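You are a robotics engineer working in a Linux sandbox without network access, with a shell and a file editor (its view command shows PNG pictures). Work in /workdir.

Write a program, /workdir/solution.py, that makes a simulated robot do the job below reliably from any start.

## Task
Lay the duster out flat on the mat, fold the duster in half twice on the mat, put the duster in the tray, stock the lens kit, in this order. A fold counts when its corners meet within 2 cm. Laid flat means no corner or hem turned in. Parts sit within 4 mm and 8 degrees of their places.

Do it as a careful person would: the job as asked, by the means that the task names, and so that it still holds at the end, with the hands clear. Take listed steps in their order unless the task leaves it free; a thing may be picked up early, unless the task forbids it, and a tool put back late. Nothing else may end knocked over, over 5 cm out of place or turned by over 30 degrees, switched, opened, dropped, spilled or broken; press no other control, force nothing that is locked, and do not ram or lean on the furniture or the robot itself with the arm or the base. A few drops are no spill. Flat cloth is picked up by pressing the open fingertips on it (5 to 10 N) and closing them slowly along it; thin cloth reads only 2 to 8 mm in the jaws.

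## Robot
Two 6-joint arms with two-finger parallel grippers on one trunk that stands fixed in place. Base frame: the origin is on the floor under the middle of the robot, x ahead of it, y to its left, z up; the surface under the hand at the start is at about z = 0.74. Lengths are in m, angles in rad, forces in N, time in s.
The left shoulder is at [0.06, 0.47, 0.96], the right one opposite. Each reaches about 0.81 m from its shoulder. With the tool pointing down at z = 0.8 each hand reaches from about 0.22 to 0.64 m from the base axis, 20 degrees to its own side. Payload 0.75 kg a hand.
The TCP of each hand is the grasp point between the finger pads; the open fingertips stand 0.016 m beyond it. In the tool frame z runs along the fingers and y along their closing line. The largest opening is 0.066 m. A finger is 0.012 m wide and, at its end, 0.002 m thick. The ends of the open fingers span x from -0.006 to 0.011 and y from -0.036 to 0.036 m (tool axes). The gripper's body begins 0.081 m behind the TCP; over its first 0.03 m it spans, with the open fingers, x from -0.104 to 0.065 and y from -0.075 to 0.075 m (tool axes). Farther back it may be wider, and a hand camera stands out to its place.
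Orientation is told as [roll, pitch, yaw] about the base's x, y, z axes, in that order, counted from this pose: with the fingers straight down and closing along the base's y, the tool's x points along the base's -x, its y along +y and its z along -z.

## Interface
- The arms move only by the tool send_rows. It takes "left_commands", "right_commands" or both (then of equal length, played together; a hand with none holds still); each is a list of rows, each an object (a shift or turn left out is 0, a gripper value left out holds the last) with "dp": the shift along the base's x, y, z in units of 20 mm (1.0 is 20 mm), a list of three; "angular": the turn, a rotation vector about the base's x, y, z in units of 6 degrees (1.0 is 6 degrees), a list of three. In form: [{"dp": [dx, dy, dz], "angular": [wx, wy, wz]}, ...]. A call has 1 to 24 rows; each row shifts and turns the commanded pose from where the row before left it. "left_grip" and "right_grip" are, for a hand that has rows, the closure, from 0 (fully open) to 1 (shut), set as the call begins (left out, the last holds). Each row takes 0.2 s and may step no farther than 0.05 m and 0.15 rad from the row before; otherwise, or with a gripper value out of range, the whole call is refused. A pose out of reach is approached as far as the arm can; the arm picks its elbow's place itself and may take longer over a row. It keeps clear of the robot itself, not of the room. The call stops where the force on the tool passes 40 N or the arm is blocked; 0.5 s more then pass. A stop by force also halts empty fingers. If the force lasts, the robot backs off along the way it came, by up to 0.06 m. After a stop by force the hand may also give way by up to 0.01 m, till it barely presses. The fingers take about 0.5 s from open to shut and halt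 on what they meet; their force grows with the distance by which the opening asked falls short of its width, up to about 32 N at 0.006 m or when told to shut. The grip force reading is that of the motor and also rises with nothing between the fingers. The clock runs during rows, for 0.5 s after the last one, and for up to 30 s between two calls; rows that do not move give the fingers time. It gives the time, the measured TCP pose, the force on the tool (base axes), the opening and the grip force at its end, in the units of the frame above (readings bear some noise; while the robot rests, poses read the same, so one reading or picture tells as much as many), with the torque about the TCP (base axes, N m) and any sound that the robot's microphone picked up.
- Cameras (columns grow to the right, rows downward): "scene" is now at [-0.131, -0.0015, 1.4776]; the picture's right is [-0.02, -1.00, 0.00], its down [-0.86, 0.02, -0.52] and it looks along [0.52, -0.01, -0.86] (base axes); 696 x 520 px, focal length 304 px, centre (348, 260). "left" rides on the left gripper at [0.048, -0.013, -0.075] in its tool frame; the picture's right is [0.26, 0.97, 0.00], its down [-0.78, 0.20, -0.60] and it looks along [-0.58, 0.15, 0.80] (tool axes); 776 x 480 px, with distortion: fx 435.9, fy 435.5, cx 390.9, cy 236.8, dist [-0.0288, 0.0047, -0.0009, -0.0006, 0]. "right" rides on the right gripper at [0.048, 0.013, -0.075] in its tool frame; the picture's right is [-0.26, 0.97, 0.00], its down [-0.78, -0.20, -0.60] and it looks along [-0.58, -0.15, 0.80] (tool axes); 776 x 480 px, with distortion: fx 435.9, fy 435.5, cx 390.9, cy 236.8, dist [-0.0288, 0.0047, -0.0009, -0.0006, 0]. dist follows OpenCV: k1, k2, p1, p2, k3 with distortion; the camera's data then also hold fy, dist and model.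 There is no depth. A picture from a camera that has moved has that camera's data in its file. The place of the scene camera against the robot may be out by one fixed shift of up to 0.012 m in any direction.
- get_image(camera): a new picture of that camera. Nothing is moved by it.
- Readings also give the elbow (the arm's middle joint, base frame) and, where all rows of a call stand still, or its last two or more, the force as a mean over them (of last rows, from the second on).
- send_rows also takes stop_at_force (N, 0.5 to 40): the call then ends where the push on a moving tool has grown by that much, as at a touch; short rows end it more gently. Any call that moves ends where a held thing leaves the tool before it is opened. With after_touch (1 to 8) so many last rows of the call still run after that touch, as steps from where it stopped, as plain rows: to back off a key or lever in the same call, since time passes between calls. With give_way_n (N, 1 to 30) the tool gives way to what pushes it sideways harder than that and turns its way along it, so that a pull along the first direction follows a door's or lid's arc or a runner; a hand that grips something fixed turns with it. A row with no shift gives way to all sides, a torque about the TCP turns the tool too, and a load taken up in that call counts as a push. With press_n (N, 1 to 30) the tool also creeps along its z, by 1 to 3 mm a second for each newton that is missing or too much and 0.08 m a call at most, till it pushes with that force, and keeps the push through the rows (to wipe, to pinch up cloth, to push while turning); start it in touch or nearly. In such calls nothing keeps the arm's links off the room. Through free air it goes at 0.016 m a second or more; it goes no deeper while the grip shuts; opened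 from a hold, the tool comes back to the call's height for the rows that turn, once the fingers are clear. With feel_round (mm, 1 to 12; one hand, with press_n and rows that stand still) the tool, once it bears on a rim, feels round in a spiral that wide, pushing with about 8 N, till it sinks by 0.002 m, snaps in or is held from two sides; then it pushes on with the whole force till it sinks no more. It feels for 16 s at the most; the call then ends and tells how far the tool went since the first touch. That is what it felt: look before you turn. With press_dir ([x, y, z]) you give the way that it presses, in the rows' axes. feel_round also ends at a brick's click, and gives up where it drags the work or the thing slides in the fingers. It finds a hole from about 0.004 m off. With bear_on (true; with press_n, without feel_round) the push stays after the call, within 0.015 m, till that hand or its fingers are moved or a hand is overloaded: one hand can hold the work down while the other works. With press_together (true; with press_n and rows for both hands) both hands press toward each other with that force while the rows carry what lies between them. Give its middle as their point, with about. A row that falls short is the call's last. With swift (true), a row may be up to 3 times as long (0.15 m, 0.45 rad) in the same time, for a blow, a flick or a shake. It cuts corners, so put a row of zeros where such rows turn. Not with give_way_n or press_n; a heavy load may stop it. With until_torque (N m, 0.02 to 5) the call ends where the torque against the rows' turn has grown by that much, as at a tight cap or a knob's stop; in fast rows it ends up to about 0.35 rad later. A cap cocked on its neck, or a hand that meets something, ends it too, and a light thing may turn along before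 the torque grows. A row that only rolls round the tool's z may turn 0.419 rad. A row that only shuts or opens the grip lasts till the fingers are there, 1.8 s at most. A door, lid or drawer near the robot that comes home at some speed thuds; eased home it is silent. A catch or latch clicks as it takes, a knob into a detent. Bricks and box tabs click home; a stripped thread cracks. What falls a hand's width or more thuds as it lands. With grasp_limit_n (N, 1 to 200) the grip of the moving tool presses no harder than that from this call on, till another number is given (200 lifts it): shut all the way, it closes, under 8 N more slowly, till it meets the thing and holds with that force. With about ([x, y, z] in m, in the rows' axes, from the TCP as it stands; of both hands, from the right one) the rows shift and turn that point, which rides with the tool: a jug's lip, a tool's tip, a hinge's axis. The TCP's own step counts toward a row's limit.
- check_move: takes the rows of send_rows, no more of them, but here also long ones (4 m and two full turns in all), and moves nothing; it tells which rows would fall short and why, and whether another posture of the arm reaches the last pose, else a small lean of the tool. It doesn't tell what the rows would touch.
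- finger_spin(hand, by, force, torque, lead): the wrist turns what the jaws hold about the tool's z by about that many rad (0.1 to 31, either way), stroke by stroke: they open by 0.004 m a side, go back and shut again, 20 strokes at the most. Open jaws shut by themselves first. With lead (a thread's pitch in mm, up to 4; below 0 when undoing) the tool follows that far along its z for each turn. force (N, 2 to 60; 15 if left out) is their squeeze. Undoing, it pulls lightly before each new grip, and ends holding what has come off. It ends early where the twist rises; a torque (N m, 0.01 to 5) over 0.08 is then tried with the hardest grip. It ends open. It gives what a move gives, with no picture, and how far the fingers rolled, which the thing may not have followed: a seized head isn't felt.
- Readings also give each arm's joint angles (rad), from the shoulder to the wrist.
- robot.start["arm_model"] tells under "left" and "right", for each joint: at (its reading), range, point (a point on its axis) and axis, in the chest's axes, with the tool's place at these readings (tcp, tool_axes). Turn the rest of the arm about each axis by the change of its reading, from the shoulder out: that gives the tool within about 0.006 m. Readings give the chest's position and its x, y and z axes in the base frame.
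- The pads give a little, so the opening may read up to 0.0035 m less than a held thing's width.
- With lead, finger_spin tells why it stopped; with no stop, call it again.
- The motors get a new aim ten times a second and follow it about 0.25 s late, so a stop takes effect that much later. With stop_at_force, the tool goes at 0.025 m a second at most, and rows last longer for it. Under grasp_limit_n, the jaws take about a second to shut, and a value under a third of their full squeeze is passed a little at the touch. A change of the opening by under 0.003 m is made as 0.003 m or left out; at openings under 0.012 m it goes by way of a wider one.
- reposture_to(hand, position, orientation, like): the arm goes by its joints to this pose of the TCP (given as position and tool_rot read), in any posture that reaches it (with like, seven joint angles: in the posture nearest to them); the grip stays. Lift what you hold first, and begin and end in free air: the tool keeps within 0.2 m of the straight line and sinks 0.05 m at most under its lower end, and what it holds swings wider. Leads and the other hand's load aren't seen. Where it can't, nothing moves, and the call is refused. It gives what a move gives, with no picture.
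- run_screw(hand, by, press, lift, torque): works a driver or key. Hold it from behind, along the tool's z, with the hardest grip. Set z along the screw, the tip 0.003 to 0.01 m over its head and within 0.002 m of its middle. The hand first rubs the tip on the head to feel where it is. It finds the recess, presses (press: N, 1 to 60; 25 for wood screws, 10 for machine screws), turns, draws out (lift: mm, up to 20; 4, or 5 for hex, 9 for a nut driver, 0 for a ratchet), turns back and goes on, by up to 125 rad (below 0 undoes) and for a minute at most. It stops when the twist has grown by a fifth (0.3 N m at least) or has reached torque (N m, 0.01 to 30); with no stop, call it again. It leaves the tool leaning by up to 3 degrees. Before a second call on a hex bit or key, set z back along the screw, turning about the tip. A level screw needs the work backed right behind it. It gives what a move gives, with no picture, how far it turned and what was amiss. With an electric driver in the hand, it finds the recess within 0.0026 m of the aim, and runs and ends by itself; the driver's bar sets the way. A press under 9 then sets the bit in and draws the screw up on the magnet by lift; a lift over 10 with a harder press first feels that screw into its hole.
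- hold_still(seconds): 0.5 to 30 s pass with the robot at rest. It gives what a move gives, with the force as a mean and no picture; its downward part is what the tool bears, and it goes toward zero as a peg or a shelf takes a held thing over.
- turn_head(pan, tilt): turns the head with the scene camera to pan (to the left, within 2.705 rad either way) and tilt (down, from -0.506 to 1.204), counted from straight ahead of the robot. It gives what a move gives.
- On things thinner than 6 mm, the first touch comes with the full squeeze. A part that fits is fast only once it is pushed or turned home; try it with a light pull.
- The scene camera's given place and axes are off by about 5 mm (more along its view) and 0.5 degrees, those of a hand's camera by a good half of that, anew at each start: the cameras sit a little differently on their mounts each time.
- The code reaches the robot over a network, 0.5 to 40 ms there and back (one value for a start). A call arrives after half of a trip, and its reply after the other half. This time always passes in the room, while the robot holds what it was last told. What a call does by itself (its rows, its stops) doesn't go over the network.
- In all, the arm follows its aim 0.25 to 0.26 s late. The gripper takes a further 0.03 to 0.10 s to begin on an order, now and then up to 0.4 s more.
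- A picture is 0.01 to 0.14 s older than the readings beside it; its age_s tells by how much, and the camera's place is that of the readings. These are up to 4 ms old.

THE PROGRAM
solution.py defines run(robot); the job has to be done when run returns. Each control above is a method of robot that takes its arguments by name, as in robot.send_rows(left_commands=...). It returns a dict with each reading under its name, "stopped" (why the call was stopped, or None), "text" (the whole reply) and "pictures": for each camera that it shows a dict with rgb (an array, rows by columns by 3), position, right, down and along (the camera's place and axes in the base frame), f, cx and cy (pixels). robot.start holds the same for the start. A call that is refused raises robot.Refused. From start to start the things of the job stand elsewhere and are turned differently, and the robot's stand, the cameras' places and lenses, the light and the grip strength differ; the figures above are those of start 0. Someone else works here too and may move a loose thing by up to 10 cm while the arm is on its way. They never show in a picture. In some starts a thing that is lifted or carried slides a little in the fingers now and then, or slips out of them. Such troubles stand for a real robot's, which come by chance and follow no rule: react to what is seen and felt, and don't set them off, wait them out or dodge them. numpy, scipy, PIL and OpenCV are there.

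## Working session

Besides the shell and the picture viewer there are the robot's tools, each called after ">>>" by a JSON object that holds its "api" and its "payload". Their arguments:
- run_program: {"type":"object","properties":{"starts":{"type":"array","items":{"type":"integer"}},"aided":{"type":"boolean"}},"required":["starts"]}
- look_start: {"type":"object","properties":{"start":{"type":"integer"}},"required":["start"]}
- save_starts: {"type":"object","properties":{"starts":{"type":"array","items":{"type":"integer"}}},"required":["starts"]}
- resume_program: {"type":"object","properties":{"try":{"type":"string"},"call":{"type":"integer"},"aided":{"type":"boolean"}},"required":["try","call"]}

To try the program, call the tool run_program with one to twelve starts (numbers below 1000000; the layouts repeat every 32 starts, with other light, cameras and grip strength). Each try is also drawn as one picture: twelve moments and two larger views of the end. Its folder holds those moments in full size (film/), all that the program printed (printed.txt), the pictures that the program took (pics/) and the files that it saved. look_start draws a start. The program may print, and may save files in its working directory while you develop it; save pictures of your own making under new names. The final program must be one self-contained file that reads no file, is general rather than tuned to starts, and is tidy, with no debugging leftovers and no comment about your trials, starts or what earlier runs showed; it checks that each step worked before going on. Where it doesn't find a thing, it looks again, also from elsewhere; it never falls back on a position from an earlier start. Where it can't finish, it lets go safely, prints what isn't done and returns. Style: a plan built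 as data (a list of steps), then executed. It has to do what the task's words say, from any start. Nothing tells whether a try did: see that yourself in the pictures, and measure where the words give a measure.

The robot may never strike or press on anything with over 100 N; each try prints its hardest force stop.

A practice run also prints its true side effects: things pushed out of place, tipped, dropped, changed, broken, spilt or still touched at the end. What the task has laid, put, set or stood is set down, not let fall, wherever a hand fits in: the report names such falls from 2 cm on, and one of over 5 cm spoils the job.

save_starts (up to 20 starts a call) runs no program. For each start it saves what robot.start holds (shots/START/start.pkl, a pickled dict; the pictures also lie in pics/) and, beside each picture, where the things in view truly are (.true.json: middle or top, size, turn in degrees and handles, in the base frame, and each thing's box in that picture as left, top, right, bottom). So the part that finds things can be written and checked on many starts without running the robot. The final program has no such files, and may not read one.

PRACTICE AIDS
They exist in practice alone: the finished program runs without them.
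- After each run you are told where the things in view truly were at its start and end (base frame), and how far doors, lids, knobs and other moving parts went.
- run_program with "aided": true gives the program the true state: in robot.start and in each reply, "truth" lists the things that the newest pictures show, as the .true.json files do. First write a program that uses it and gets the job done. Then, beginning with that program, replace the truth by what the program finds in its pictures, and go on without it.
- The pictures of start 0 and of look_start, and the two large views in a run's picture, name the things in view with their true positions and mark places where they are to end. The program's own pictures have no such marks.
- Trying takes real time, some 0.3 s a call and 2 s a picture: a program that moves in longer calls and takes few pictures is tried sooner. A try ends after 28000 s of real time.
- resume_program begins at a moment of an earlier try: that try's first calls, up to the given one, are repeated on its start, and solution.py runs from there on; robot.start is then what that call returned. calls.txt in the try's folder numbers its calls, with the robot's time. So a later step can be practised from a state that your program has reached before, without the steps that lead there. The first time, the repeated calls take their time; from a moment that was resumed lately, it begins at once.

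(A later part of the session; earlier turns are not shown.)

View /workdir/pics/a.png

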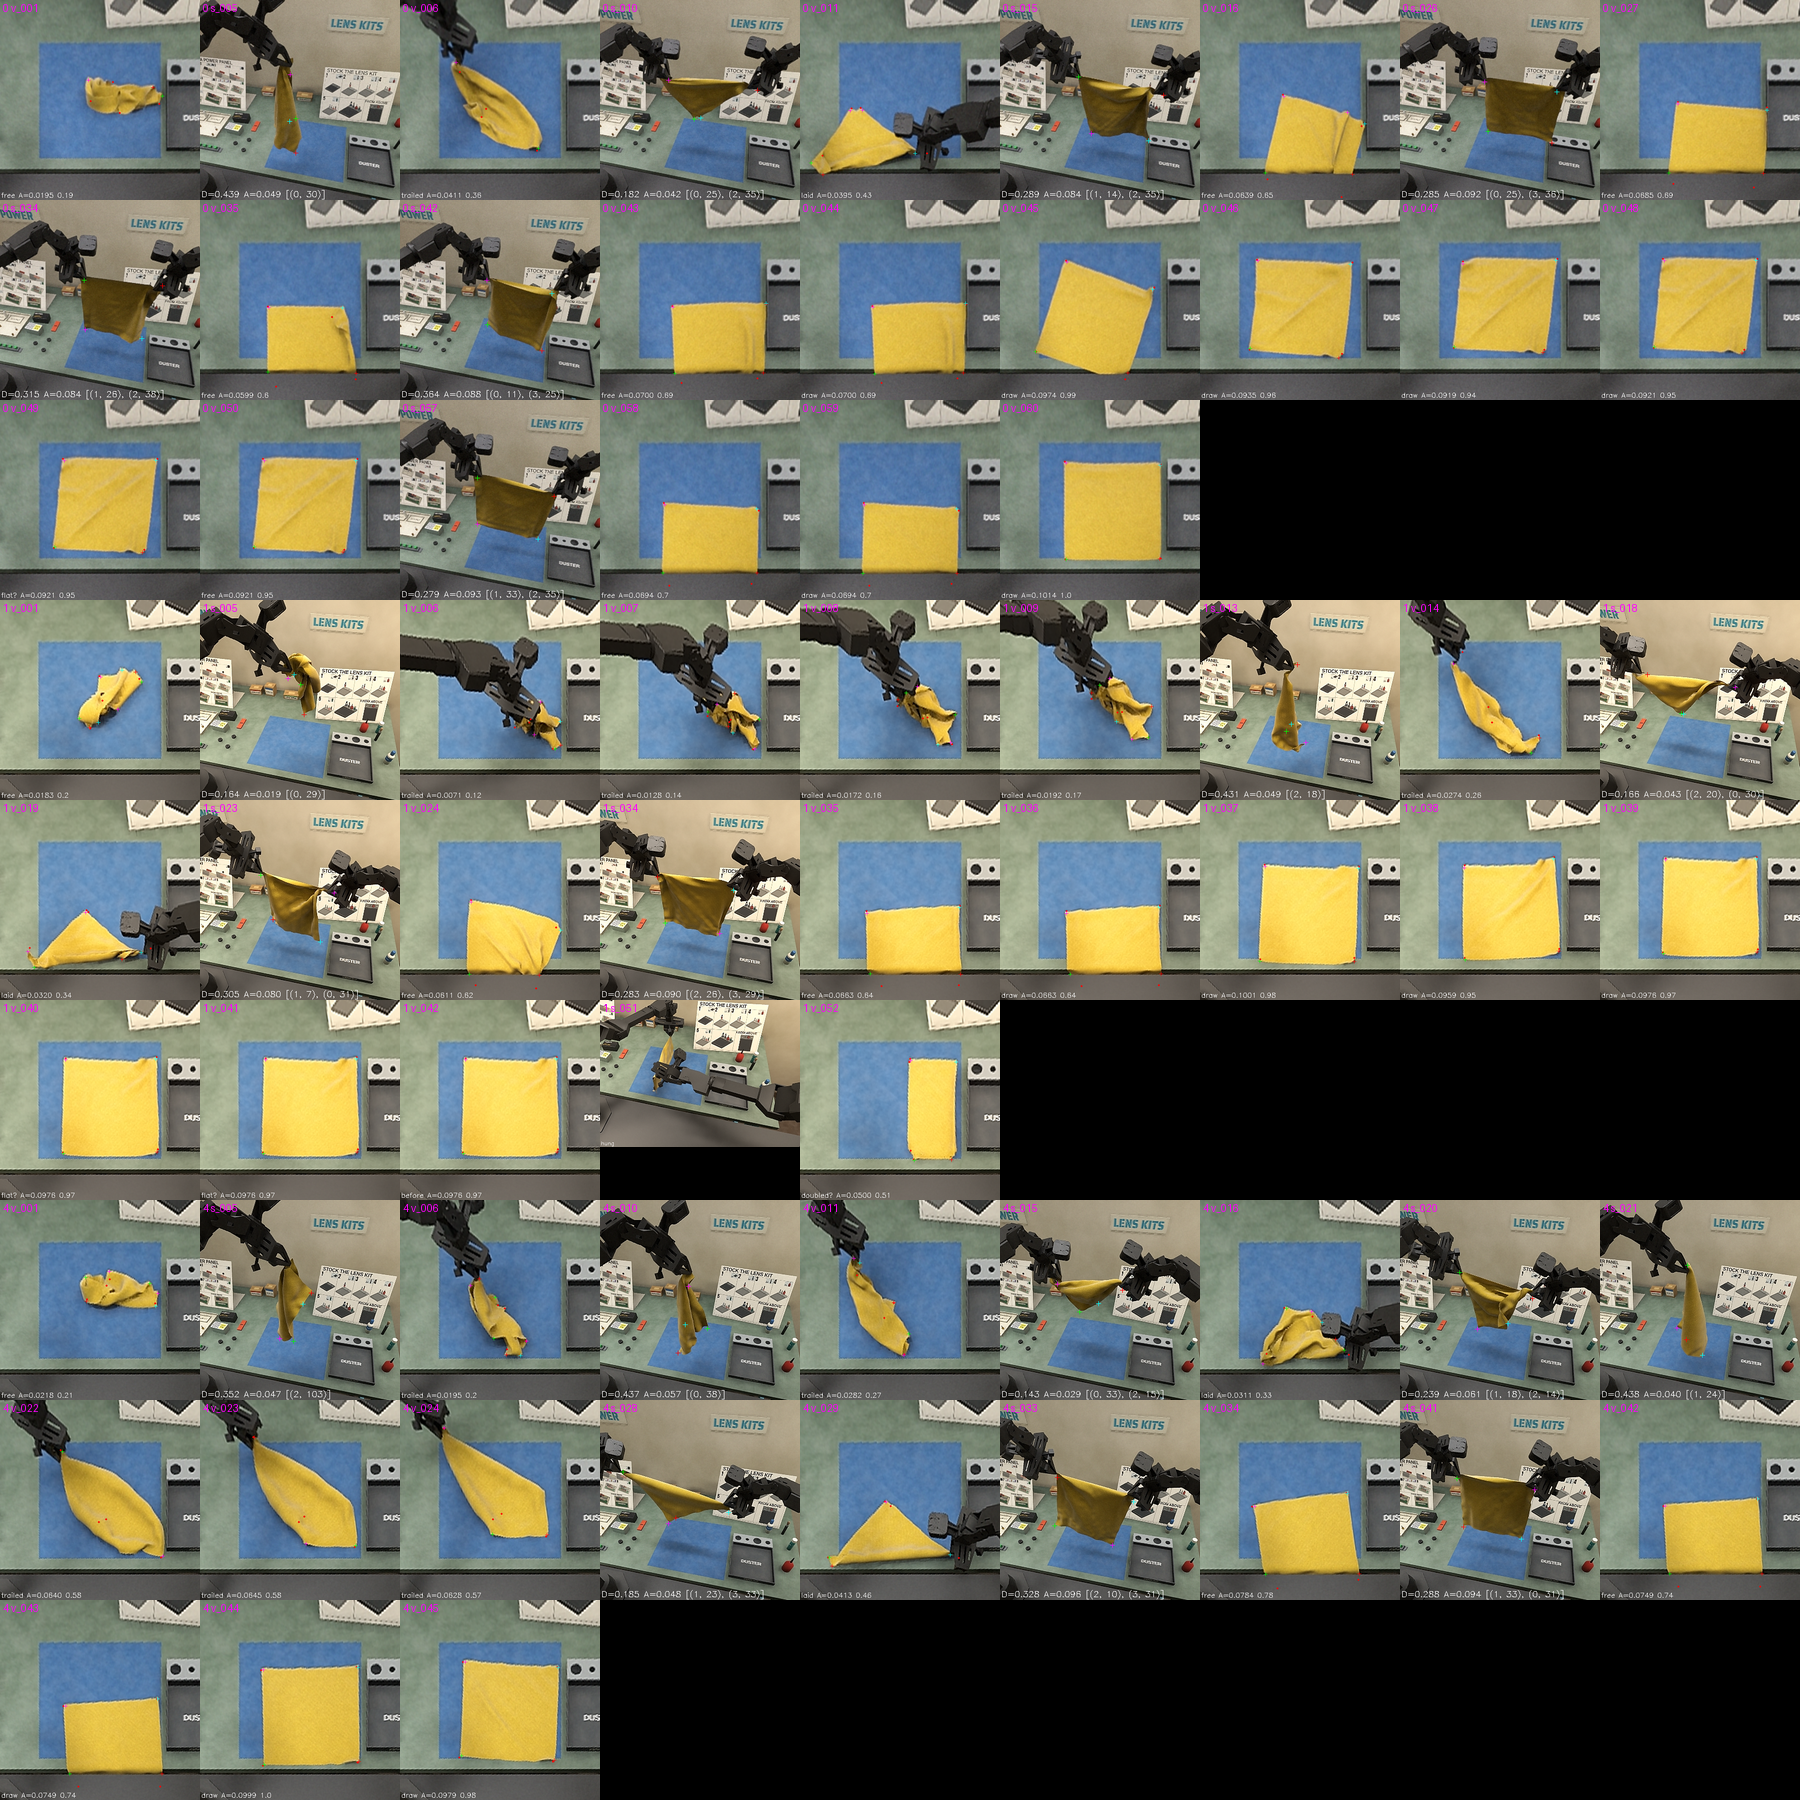

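```bash
cd /workdir; python3 dev/m.py 067_3,067_30 11 170 v,s
```

```text
(1870, 2550)
```

View /workdir/pics/a.png

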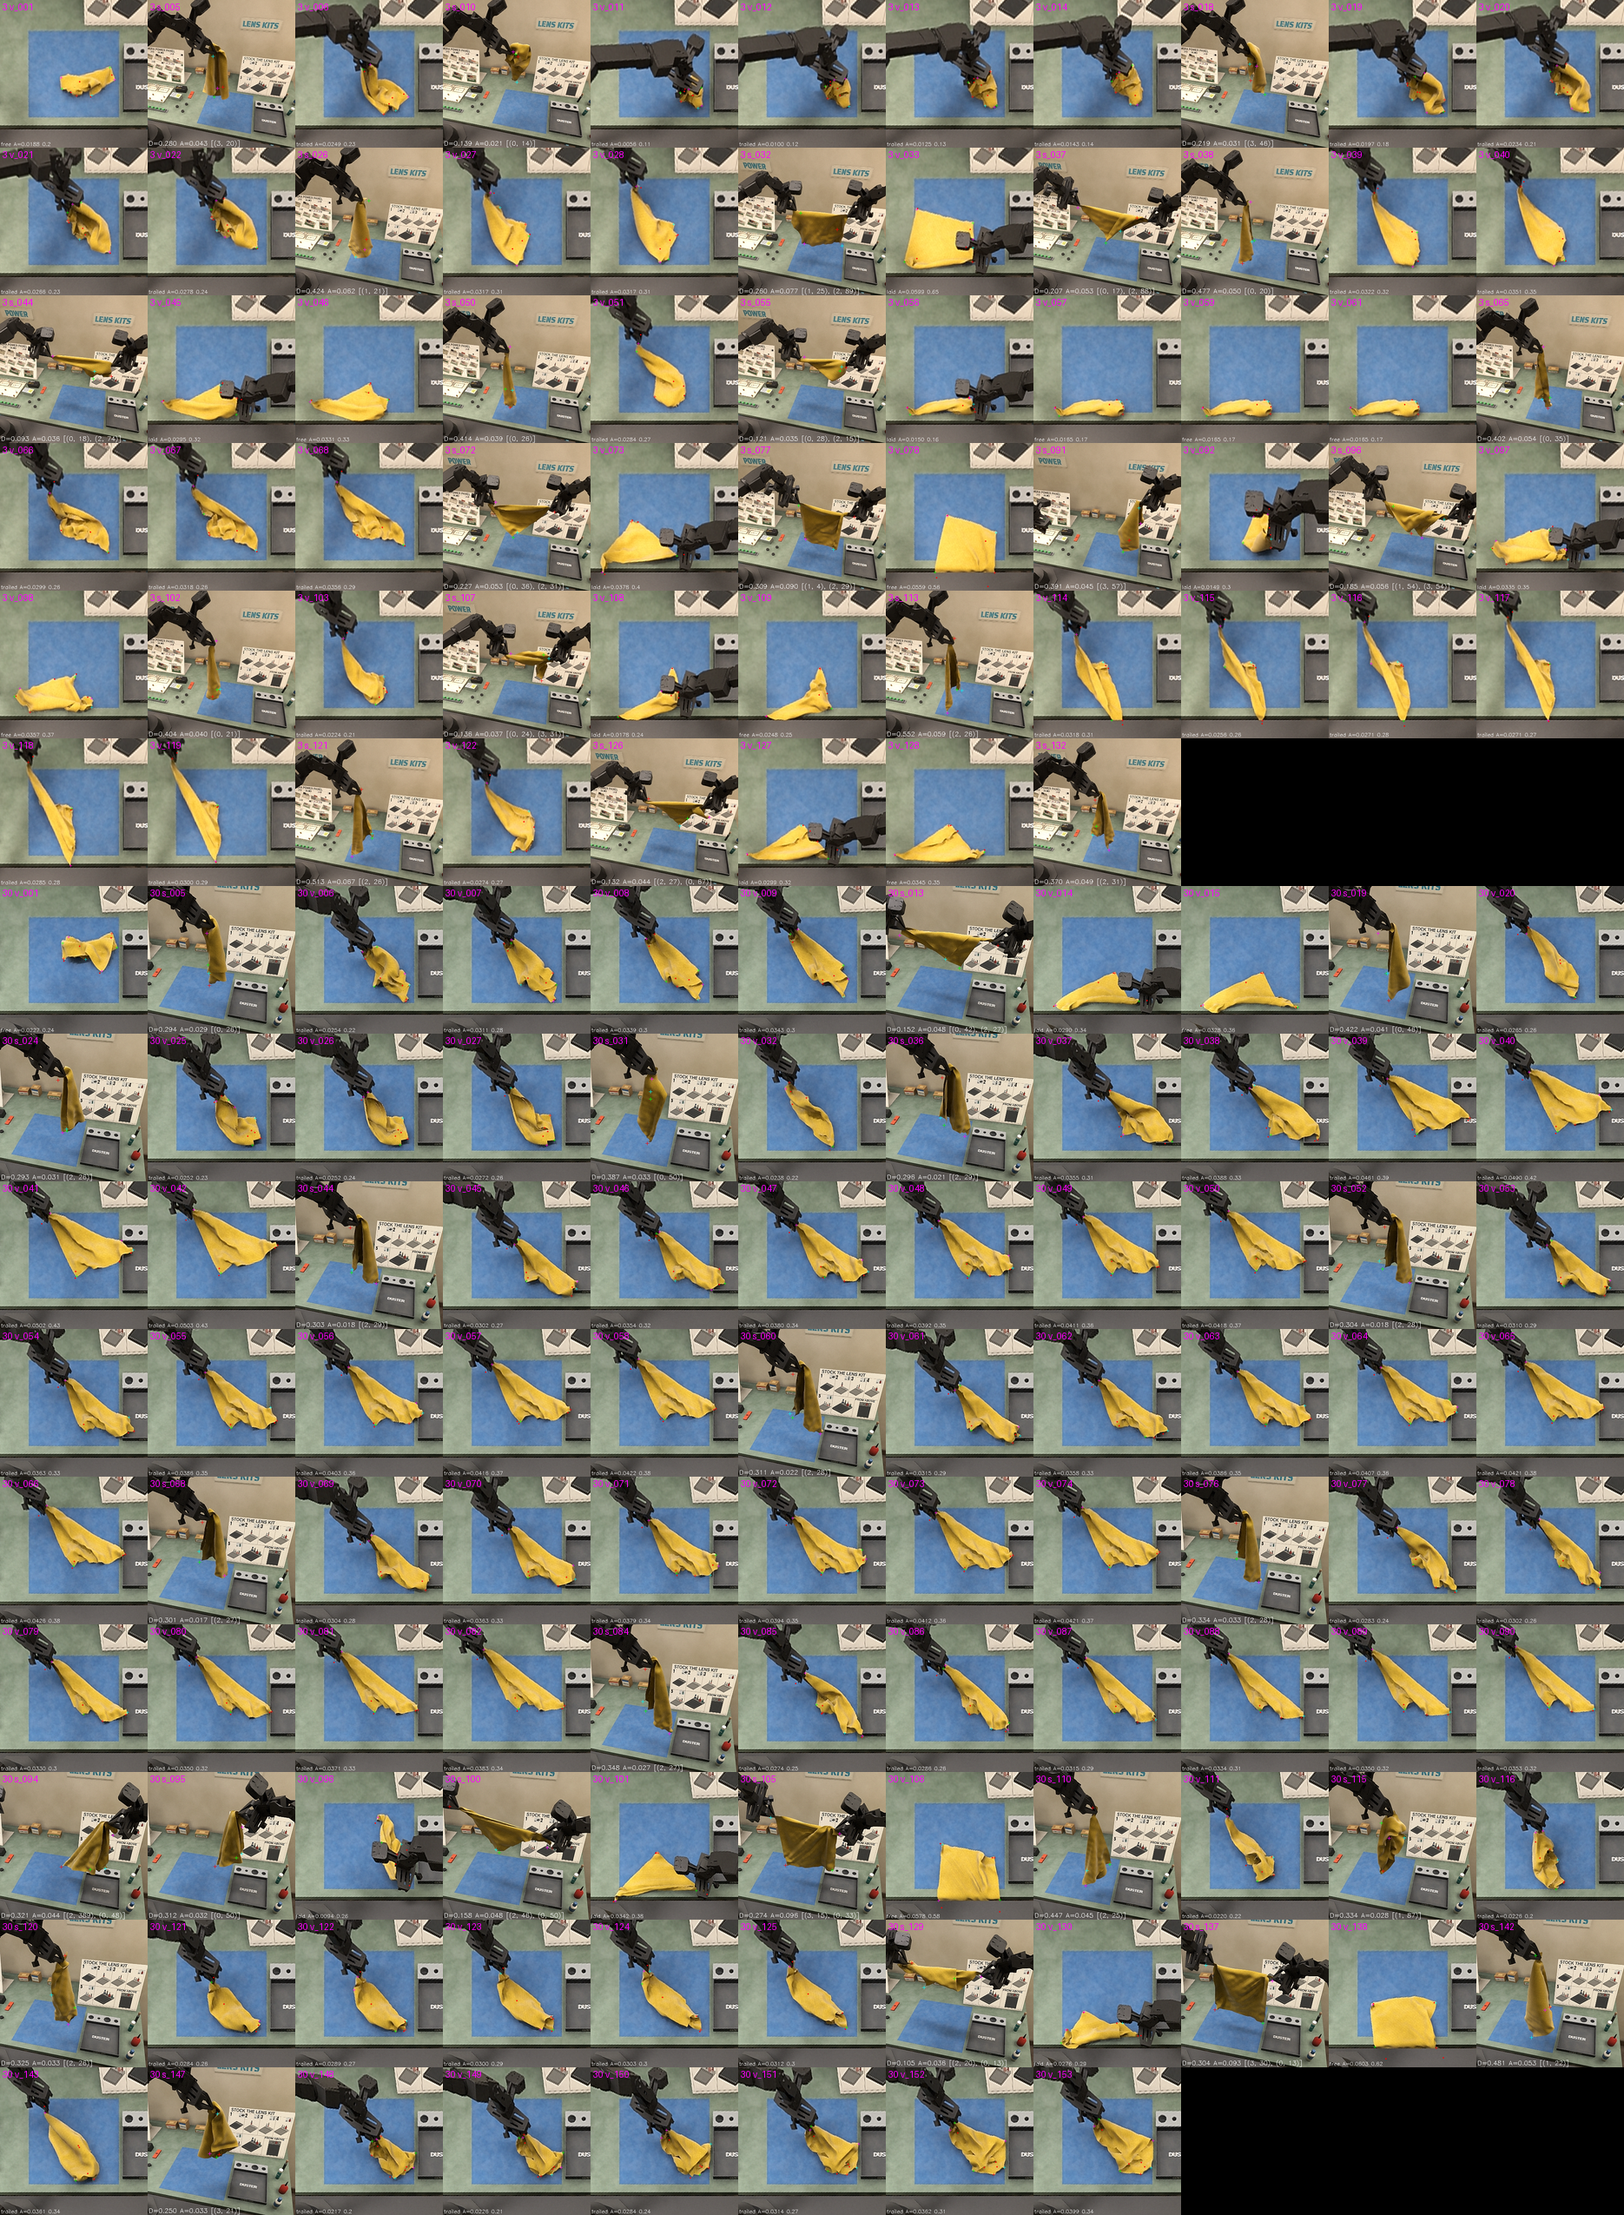

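```bash
cd /workdir; cat runs/067_*/log.txt | grep '^  >' | sed -E 's/.*w[0-9.]+\/[0-9.]+ ?//' | sed -E 's/[0-9]+(\.[0-9]+)?/N/g' | cut -c1-150 | sort | uniq -c | sort -rn | head -20; grep -h 'force' runs/067_start{0,2,6,12}/log.txt | grep -v stretch | grep '^  >' | grep -v 'grown\|touch' | cut -c1-260 | head -14
```

```text
   3348  
    134 stopped in row N (right hand): the force on the tool changed by as much as was asked; the commanded  
     28 stopped in row N (left hand): the force on the tool changed by as much as was asked; the commanded  
     12 stopped in row N (right hand): the force on the tool changed by as much as was asked; the commanded 
     11 stopped in row N (left hand): the force on the tool changed by as much as was asked; the commanded p 
      8  SHORT ach, approached as far as the arm can: row N (row N: the arm would meet the robot's body; short by N m and N rad) right joints allow a turn abo
      5 stopped in row N (left hand): the held thing left the tool; the commanded pose is now the measured o 
      5  SHORT h, approached as far as the arm can: row N (row N: the arm would meet the robot's body; short by N m and N rad) right joints allow a turn about
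      4 stopped in row N (right hand): the force on the tool passed its limit at N N (the readings are from 
      4  SHORT pproached as far as the arm can: row N (row N: joint N at its end (N is at the shoulder); short by N m and N rad) left joints allow a turn abou
      4  SHORT ach, approached as far as the arm can: row N (row N: the arm would meet the robot's body; short by N m and N rad) right_position: [N, N, N] r
      3 stopped in row N (left hand): the arm was blocked (hand on the other arm); the commanded pose is now 
      3  SHORT  reach, approached as far as the arm can: row N (row N: the arm would meet the other arm; short by N m and N rad) right_position: [N, N, N
      2 stopped in row N (left hand): the held thing left the tool; the commanded pose is now the measured  
      1 stopped in row N (right hand): the held thing left the tool; the commanded pose is now the measured 
      1 stopped in row N (left hand): the force on the tool passed its limit at N N (the readings are from  
      1 stopped in row N (left hand): the arm was blocked (hand on the other arm); the commanded pose is now SHORT  reach, approached as far as the arm can: r
      1  SHORT pproached as far as the arm can: row N (row N: joint N at its end (N is at the shoulder); short by N m and N rad) right_position: [N, -N, N
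      1  SHORT ach, approached as far as the arm can: row N (row N: the arm would meet the robot's body; short by N m and N rad) right_position: [N, N, N] 
      1  SHORT ach, approached as far as the arm can: row N (row N: the arm would meet the robot's body; short by N m and N rad) right_position: [N, N, N]
  > 58 71.8 l [0.422, 0.257, 1.164] [-90, 29, -18] F[1.5, 0.7, 1.4] w0.0018/31.7 r [0.423, -0.041, 1.168] [85, 23, 31] F[-3.7, -3.1, -3.9] w0.0018/32.0 stopped in row 3 (right hand): the force on the tool changed by as much as was asked; the commanded  
  > 59 73.0 l [0.421, 0.258, 1.16] [-90, 28, -18] F[-1.2, 1.3, -1.5] w0.0018/31.8 r [0.423, -0.043, 1.164] [86, 22, 31] F[-2.5, -3.4, -3.4] w0.0018/32.1 stopped in row 4 (right hand): the force on the tool changed by as much as was asked; the commanded  
  > 84 107.2 l [0.422, 0.222, 1.168] [85, 28, -19] F[-2.4, 0.9, -1.4] w0.0014/32.1 r [0.417, -0.067, 1.154] [85, 24, 29] F[-3.0, -2.2, -2.6] w0.0018/32.1 stopped in row 9 (right hand): the force on the tool changed by as much as was asked; the commanded  
  > 85 108.5 l [0.422, 0.223, 1.168] [85, 28, -19] F[-1.8, 1.1, -2.2] w0.0014/32.6 r [0.415, -0.067, 1.151] [86, 24, 30] F[-4.0, -1.9, -2.9] w0.0018/32.2 stopped in row 4 (right hand): the force on the tool changed by as much as was asked; the commanded  
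  > 130 167.0 l [0.416, 0.194, 1.168] [-91, 27, -23] F[-2.6, 0.2, -1.4] w0.0018/31.8 r [0.421, -0.071, 1.167] [86, 24, 31] F[-1.1, 0.1, -1.3] w0.0018/31.7 stopped in row 12 (left hand): the force on the tool changed by as much as was asked; the commanded  
  > 131 168.2 l [0.415, 0.195, 1.167] [-91, 27, -23] F[-1.6, 0.7, -2.2] w0.0018/32.1 r [0.418, -0.07, 1.163] [87, 23, 31] F[-3.4, -2.0, -2.8] w0.0018/32.3 stopped in row 4 (right hand): the force on the tool changed by as much as was asked; the commanded  
  > 160 210.2 l [0.421, 0.196, 1.171] [-91, 27, -23] F[-2.3, 0.4, -2.3] w0.0018/31.9 r [0.419, -0.062, 1.168] [86, 25, 30] F[-2.3, -1.7, -3.1] w0.0018/31.8 stopped in row 10 (left hand): the force on the tool changed by as much as was asked; the commanded  
  > 161 211.4 l [0.42, 0.196, 1.17] [-91, 27, -23] F[-2.0, 1.5, -2.1] w0.0018/32.2 r [0.418, -0.062, 1.161] [87, 24, 30] F[-2.3, -1.5, -2.9] w0.0018/31.7 stopped in row 4 (right hand): the force on the tool changed by as much as was asked; the commanded  
  > 187 243.4 l [0.415, 0.187, 0.759] [-88, -2, 1] F[-1.3, 2.2, 7.4] w0.0101/31.1 r [0.42, -0.031, 0.759] [89, 0, 4] F[-0.6, -1.5, 4.1] w0.0014/30.2 stopped in row 1 (left hand): the force on the tool passed its limit at 42 N (the readings are from  
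  > 194 251.6 l [0.421, 0.181, 1.169] [-91, 27, -24] F[-1.9, 1.6, -1.8] w0.0023/8.4 r [0.421, -0.063, 1.175] [86, 25, 30] F[-0.6, -1.1, -1.6] w0.0014/30.1 stopped in row 10 (left hand): the force on the tool changed by as much as was asked; the commanded  
  > 195 252.9 l [0.422, 0.184, 1.165] [-91, 26, -23] F[-1.0, 1.3, -1.6] w0.0023/8.2 r [0.419, -0.065, 1.169] [86, 25, 30] F[-2.3, -2.8, -3.0] w0.0014/30.1 stopped in row 4 (right hand): the force on the tool changed by as much as was asked; the commanded  
  > 196 254.3 l [0.42, 0.184, 1.166] [-92, 26, -24] F[-1.2, 0.4, -2.0] w0.0025/8.2 r [0.418, -0.065, 1.163] [87, 24, 30] F[-2.0, -1.2, -1.0] w0.0014/30.3 stopped in row 4 (right hand): the force on the tool changed by as much as was asked; the commanded  
  > 278 365.1 l [0.428, 0.2, 1.179] [-90, 29, -20] F[-1.7, 1.7, -1.0] w0.0023/3.7 r [0.426, -0.049, 1.172] [86, 25, 29] F[-3.8, -3.0, -3.3] w0.0018/32.1 stopped in row 3 (right hand): the force on the tool changed by as much as was asked; the commanded  
  > 279 366.4 l [0.43, 0.204, 1.175] [-90, 29, -20] F[0.6, 0.8, -1.1] w0.0023/3.0 r [0.427, -0.052, 1.168] [86, 25, 29] F[-3.4, -3.4, -3.3] w0.0018/31.9 stopped in row 4 (right hand): the force on the tool changed by as much as was asked; the commanded  
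```

```bash
cd /workdir; grep -h 'DRAW' runs/067_start{0,1,4}/log.txt | cut -c1-200 | head -12; sed -n 1,40p src/75_kitsight.py | cut -c1-170
```

```text
DRAW {'left': [[0.431, 0.172], [0.153, 0.031]], 'right': [[0.444, -0.117], [0.14, 0.027]]} 1.0
DRAW {'left': [[0.581, 0.192], [0.004, 0.011]], 'right': [[0.491, -0.072], [0.094, -0.017]]} 1.0
DRAW {'left': [[0.585, 0.221], [-0.001, -0.018]], 'right': [[0.573, -0.066], [0.011, -0.024]]} 1.0
DRAW {'left': [[0.575, 0.205], [0.01, -0.003]], 'right': [[0.586, -0.083], [-0.001, -0.006]]} 1.0
DRAW {'left': [[0.439, 0.2], [0.145, 0.003]], 'right': [[0.426, -0.086], [0.158, -0.003]]} 1.0
DRAW {'left': [[0.577, 0.195], [0.007, 0.008]], 'right': [[0.57, -0.098], [0.015, 0.008]]} 1.0
DRAW {'left': [[0.411, 0.292], [0.173, 0.011]], 'right': [[0.431, 0.006], [0.153, 0.005]]} 0.9
DRAW {'left': [[0.564, 0.297], [0.019, 0.005]], 'right': [[0.558, 0.008], [0.025, 0.003]]} 0.5
DRAW {'left': [[0.56, 0.299], [0.024, 0.003]], 'right': [[0.589, 0.024], [-0.006, -0.014]]} 0
DRAW {'left': [[0.441, 0.291], [0.149, 0.006]], 'right': [[0.463, 0.005], [0.126, -0.0]]} 0.85
DRAW {'left': [[0.56, 0.297], [0.029, 0.0]], 'right': [[0.568, 0.004], [0.022, 0.001]]} 0.35
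DRAW {'left': [[0.586, 0.291], [0.004, 0.006]], 'right': [[0.567, 0.004], [0.023, 0.001]]} 0.4


# ---------------------------------------------------------------- seeing the lens kit

@dataclass
class Part:
    """A round part, made of bands (top, radius at the bottom, radius at the top, colour) from its foot up.

    hole is the place of its hole, to the left of the rack's middle; it is held at one of the heights grips,
    with the force squeeze.
    """
    name: str
    hole: float
    grips: tuple
    squeeze: float
    bands: list

    @property
    def radius(self):
        return self.bands[0][1]

    @property
    def height(self):
        return self.bands[-1][0]

    def slices(self, spacing):
        """Rows of (height, radius, slope, band), about that far apart."""
        rows, bottom = [], 0
        for band, (top, lower, upper, _) in enumerate(self.bands):
            count = max(1, round((top - bottom) / spacing))
            rows += [(bottom + share * (top - bottom), lower + share * (upper - lower), (upper - lower) / (top - bottom), band)
                     for share in (np.arange(count) + 0.5) / count]
            bottom = top
        return np.array(rows)


WHITE, BLUE, BLACK, BROWN = (200, 190, 165), (38, 57, 76), (25, 26, 20), (95, 70, 45)
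RED, TEAL = (135, 38, 28), (31, 63, 53)
KIT = [
    Part("lens spray bottle", 0.0797, (0.045, 0.054), 25,
```

```bash
cd /workdir; grep -E '^  > (18[4-9]|19[0-3]|27[0-7]) ' runs/067_start0/log.txt | cut -c1-215; grep -h -B1 "robot's body" runs/067_*/log.txt | grep '^  >' | grep body | cut -c1-170 | head -16; grep -h "passed its limit" runs/067_*/log.txt | cut -c1-230
```

```text
  > 184 242.5 l [0.42, 0.187, 0.758] [-89, -1, 1] F[-1.7, 28.2, 10.6] w0.0501/1.0 r [0.419, -0.031, 0.759] [89, 0, 3] F[-1.7, -26.9, 8.9] w0.0499/0.1  
  > 187 243.4 l [0.415, 0.187, 0.759] [-88, -2, 1] F[-1.3, 2.2, 7.4] w0.0101/31.1 r [0.42, -0.031, 0.759] [89, 0, 4] F[-0.6, -1.5, 4.1] w0.0014/30.2 stopped in row 1 (left hand): the force on the tool passed its lim
  > 188 244.7 l [0.416, 0.188, 0.761] [-88, -2, 1] F[-3.7, 1.4, 10.0] w0.008/26.1 r [0.421, -0.031, 0.759] [89, 0, 4] F[1.7, 3.2, 0.6] w0.0014/30.2  
  > 189 245.4 l [0.416, 0.188, 0.761] [-88, -2, 1] F[-2.0, 4.5, 7.3] w0.008/26.6 r [0.421, -0.031, 0.759] [89, 0, 4] F[-1.1, -3.9, 3.7] w0.0014/30.2  
  > 190 246.5 l [0.412, 0.19, 0.803] [-88, -3, 1] F[0.0, -0.1, -2.1] w0.0023/8.6 r [0.417, -0.035, 0.797] [89, -1, 3] F[-1.0, 0.1, -1.1] w0.0014/30.5  
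  > 193 249.1 l [0.429, 0.159, 1.163] [-90, 27, -22] F[0.8, -0.4, -1.1] w0.0023/8.0 r [0.429, -0.039, 1.17] [85, 26, 29] F[2.3, 1.7, 0.6] w0.0014/29.9  
  > 270 354.0 l [0.572, 0.187, 0.76] [-91, 0, -15] F[-4.9, 2.4, 8.3] w0.0497/0.0 r [0.561, -0.083, 0.76] [70, 12, 35] F[-1.2, -1.3, 9.2] w0.0497/0.1  
  > 273 359.6 l [0.574, 0.187, 0.76] [-91, 0, -15] F[0.1, 0.6, 7.7] w0.0025/4.3 r [0.56, -0.083, 0.76] [70, 12, 35] F[-1.4, -1.6, 8.2] w0.0028/3.3  
  > 274 361.2 l [0.566, 0.191, 0.791] [-90, -2, -14] F[2.3, -0.7, -1.3] w0.0023/3.6 r [0.554, -0.086, 0.789] [69, 11, 33] F[3.7, 0.8, -2.0] w0.0018/31.8  
  > 277 364.0 l [0.43, 0.197, 1.175] [-90, 29, -20] F[0.2, -0.7, -1.4] w0.0023/2.7 r [0.428, -0.045, 1.166] [86, 24, 29] F[-0.1, -0.6, -2.2] w0.0018/32.2  
  > 282 380.3 l [0.412, 0.196, 0.776] [-121, -1, 0] F[7.3, 12.3, 25.2] w0.066/0.0  SHORT ach, approached as far as the arm can: row 1 (row 1: the arm would meet the robot
  > 283 381.0 l [0.411, 0.196, 0.776] [-121, -1, 0] F[8.2, 12.8, 23.4] w0.066/0.1  SHORT ach, approached as far as the arm can: row 1 (row 1: the arm would meet the robot
  > 284 381.7 l [0.411, 0.196, 0.775] [-121, -1, 0] F[8.4, 12.3, 22.1] w0.066/0.1  SHORT ach, approached as far as the arm can: row 1 (row 1: the arm would meet the robot
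  > 286 382.9 l [0.411, 0.196, 0.775] [-121, -1, 1] F[8.0, 12.8, 23.7] w0.0/23.1  SHORT ach, approached as far as the arm can: row 1 (row 1: the arm would meet the robot'
  > 287 383.6 l [0.411, 0.196, 0.775] [-121, -1, 1] F[8.4, 12.1, 23.5] w0.0/22.9  SHORT ach, approached as far as the arm can: row 1 (row 1: the arm would meet the robot'
  > 288 384.3 l [0.41, 0.196, 0.775] [-121, -1, 1] F[7.7, 13.1, 22.6] w0.0/22.5  SHORT ach, approached as far as the arm can: row 1 (row 1: the arm would meet the robot's
  > 555 731.3 r [0.176, 0.114, 0.857] [23, 26, 10] F[-0.3, -6.5, 4.1] w0.0658/0.0  SHORT h, approached as far as the arm can: row 14 (row 14: the arm would meet the robot
  > 557 732.0 r [0.176, 0.115, 0.857] [23, 26, 10] F[-0.8, -4.6, 3.6] w0.0658/0.0  SHORT ach, approached as far as the arm can: row 1 (row 1: the arm would meet the robot
  > 45 56.0 r [0.227, 0.107, 0.83] [42, 27, 24] F[0.1, -3.2, 6.1] w0.0659/0.1  SHORT h, approached as far as the arm can: row 14 (row 14: the arm would meet the robot's b
  > 47 56.8 r [0.229, 0.108, 0.829] [42, 27, 24] F[1.0, -1.0, 3.9] w0.0659/0.0  SHORT ach, approached as far as the arm can: row 1 (row 1: the arm would meet the robot's 
  > 483 621.4 r [0.245, 0.1, 0.812] [42, 25, 23] F[1.1, 3.5, 9.1] w0.0659/0.3  SHORT ach, approached as far as the arm can: row 1 (row 1: the arm would meet the robot's b
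  > 63 88.2 r [0.229, 0.111, 0.836] [60, 21, 37] F[0.8, -3.7, 8.3] w0.0656/0.0  SHORT h, approached as far as the arm can: row 14 (row 14: the arm would meet the robot's 
  > 65 88.9 r [0.229, 0.111, 0.835] [60, 21, 38] F[1.1, -3.2, 7.9] w0.0656/0.1  SHORT ach, approached as far as the arm can: row 1 (row 1: the arm would meet the robot's 
  > 41 56.0 r [0.197, 0.125, 0.849] [44, 26, 25] F[-0.3, -6.9, 5.6] w0.0654/0.1  SHORT h, approached as far as the arm can: row 14 (row 14: the arm would meet the robot's
  > 43 56.8 r [0.197, 0.125, 0.848] [45, 26, 25] F[0.3, -5.1, 6.4] w0.0655/0.0  SHORT ach, approached as far as the arm can: row 1 (row 1: the arm would meet the robot's 
  > 45 58.1 r [0.197, 0.126, 0.844] [44, 26, 25] F[0.4, -1.9, 1.4] w0.0504/0.1  SHORT ach, approached as far as the arm can: row 1 (row 1: the arm would meet the robot's 
  > 187 243.4 l [0.415, 0.187, 0.759] [-88, -2, 1] F[-1.3, 2.2, 7.4] w0.0101/31.1 r [0.42, -0.031, 0.759] [89, 0, 4] F[-0.6, -1.5, 4.1] w0.0014/30.2 stopped in row 1 (left hand): the force on the tool passed its limit at 42 N (the
  > 247 348.6 l [0.433, 0.215, 0.768] [-121, -1, 1] F[2.6, -2.0, -0.2] w0.05/0.0 r [0.313, 0.022, 0.76] [57, 0, -3] F[0.6, 1.9, 4.7] w0.0496/0.1 stopped in row 3 (right hand): the force on the tool passed its limit at 42 N (the re
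  > 229 306.4 l [0.529, 0.171, 0.762] [-27, 19, -10] F[4.9, -2.6, 0.8] w0.0/26.0 r [0.509, -0.107, 0.76] [34, 25, 16] F[2.2, 1.7, 1.7] w0.0/0.1 stopped in row 4 (right hand): the force on the tool passed its limit at 40 N (the rea
  > 421 582.1 l [0.494, 0.287, 0.759] [-18, 0, -1] F[4.6, -0.9, 1.7] w0.0/25.3 r [0.499, -0.012, 0.76] [42, 25, 20] F[2.1, 1.7, -1.2] w0.0/0.1 stopped in row 4 (right hand): the force on the tool passed its limit at 55 N (the read
  > 422 583.3 l [0.5, 0.285, 0.759] [-18, 0, 0] F[4.2, -1.8, 3.1] w0.0/25.3 r [0.499, -0.01, 0.76] [43, 23, 18] F[-2.1, -3.4, 6.6] w0.0/0.1 stopped in row 4 (right hand): the force on the tool passed its limit at 46 N (the reading
```

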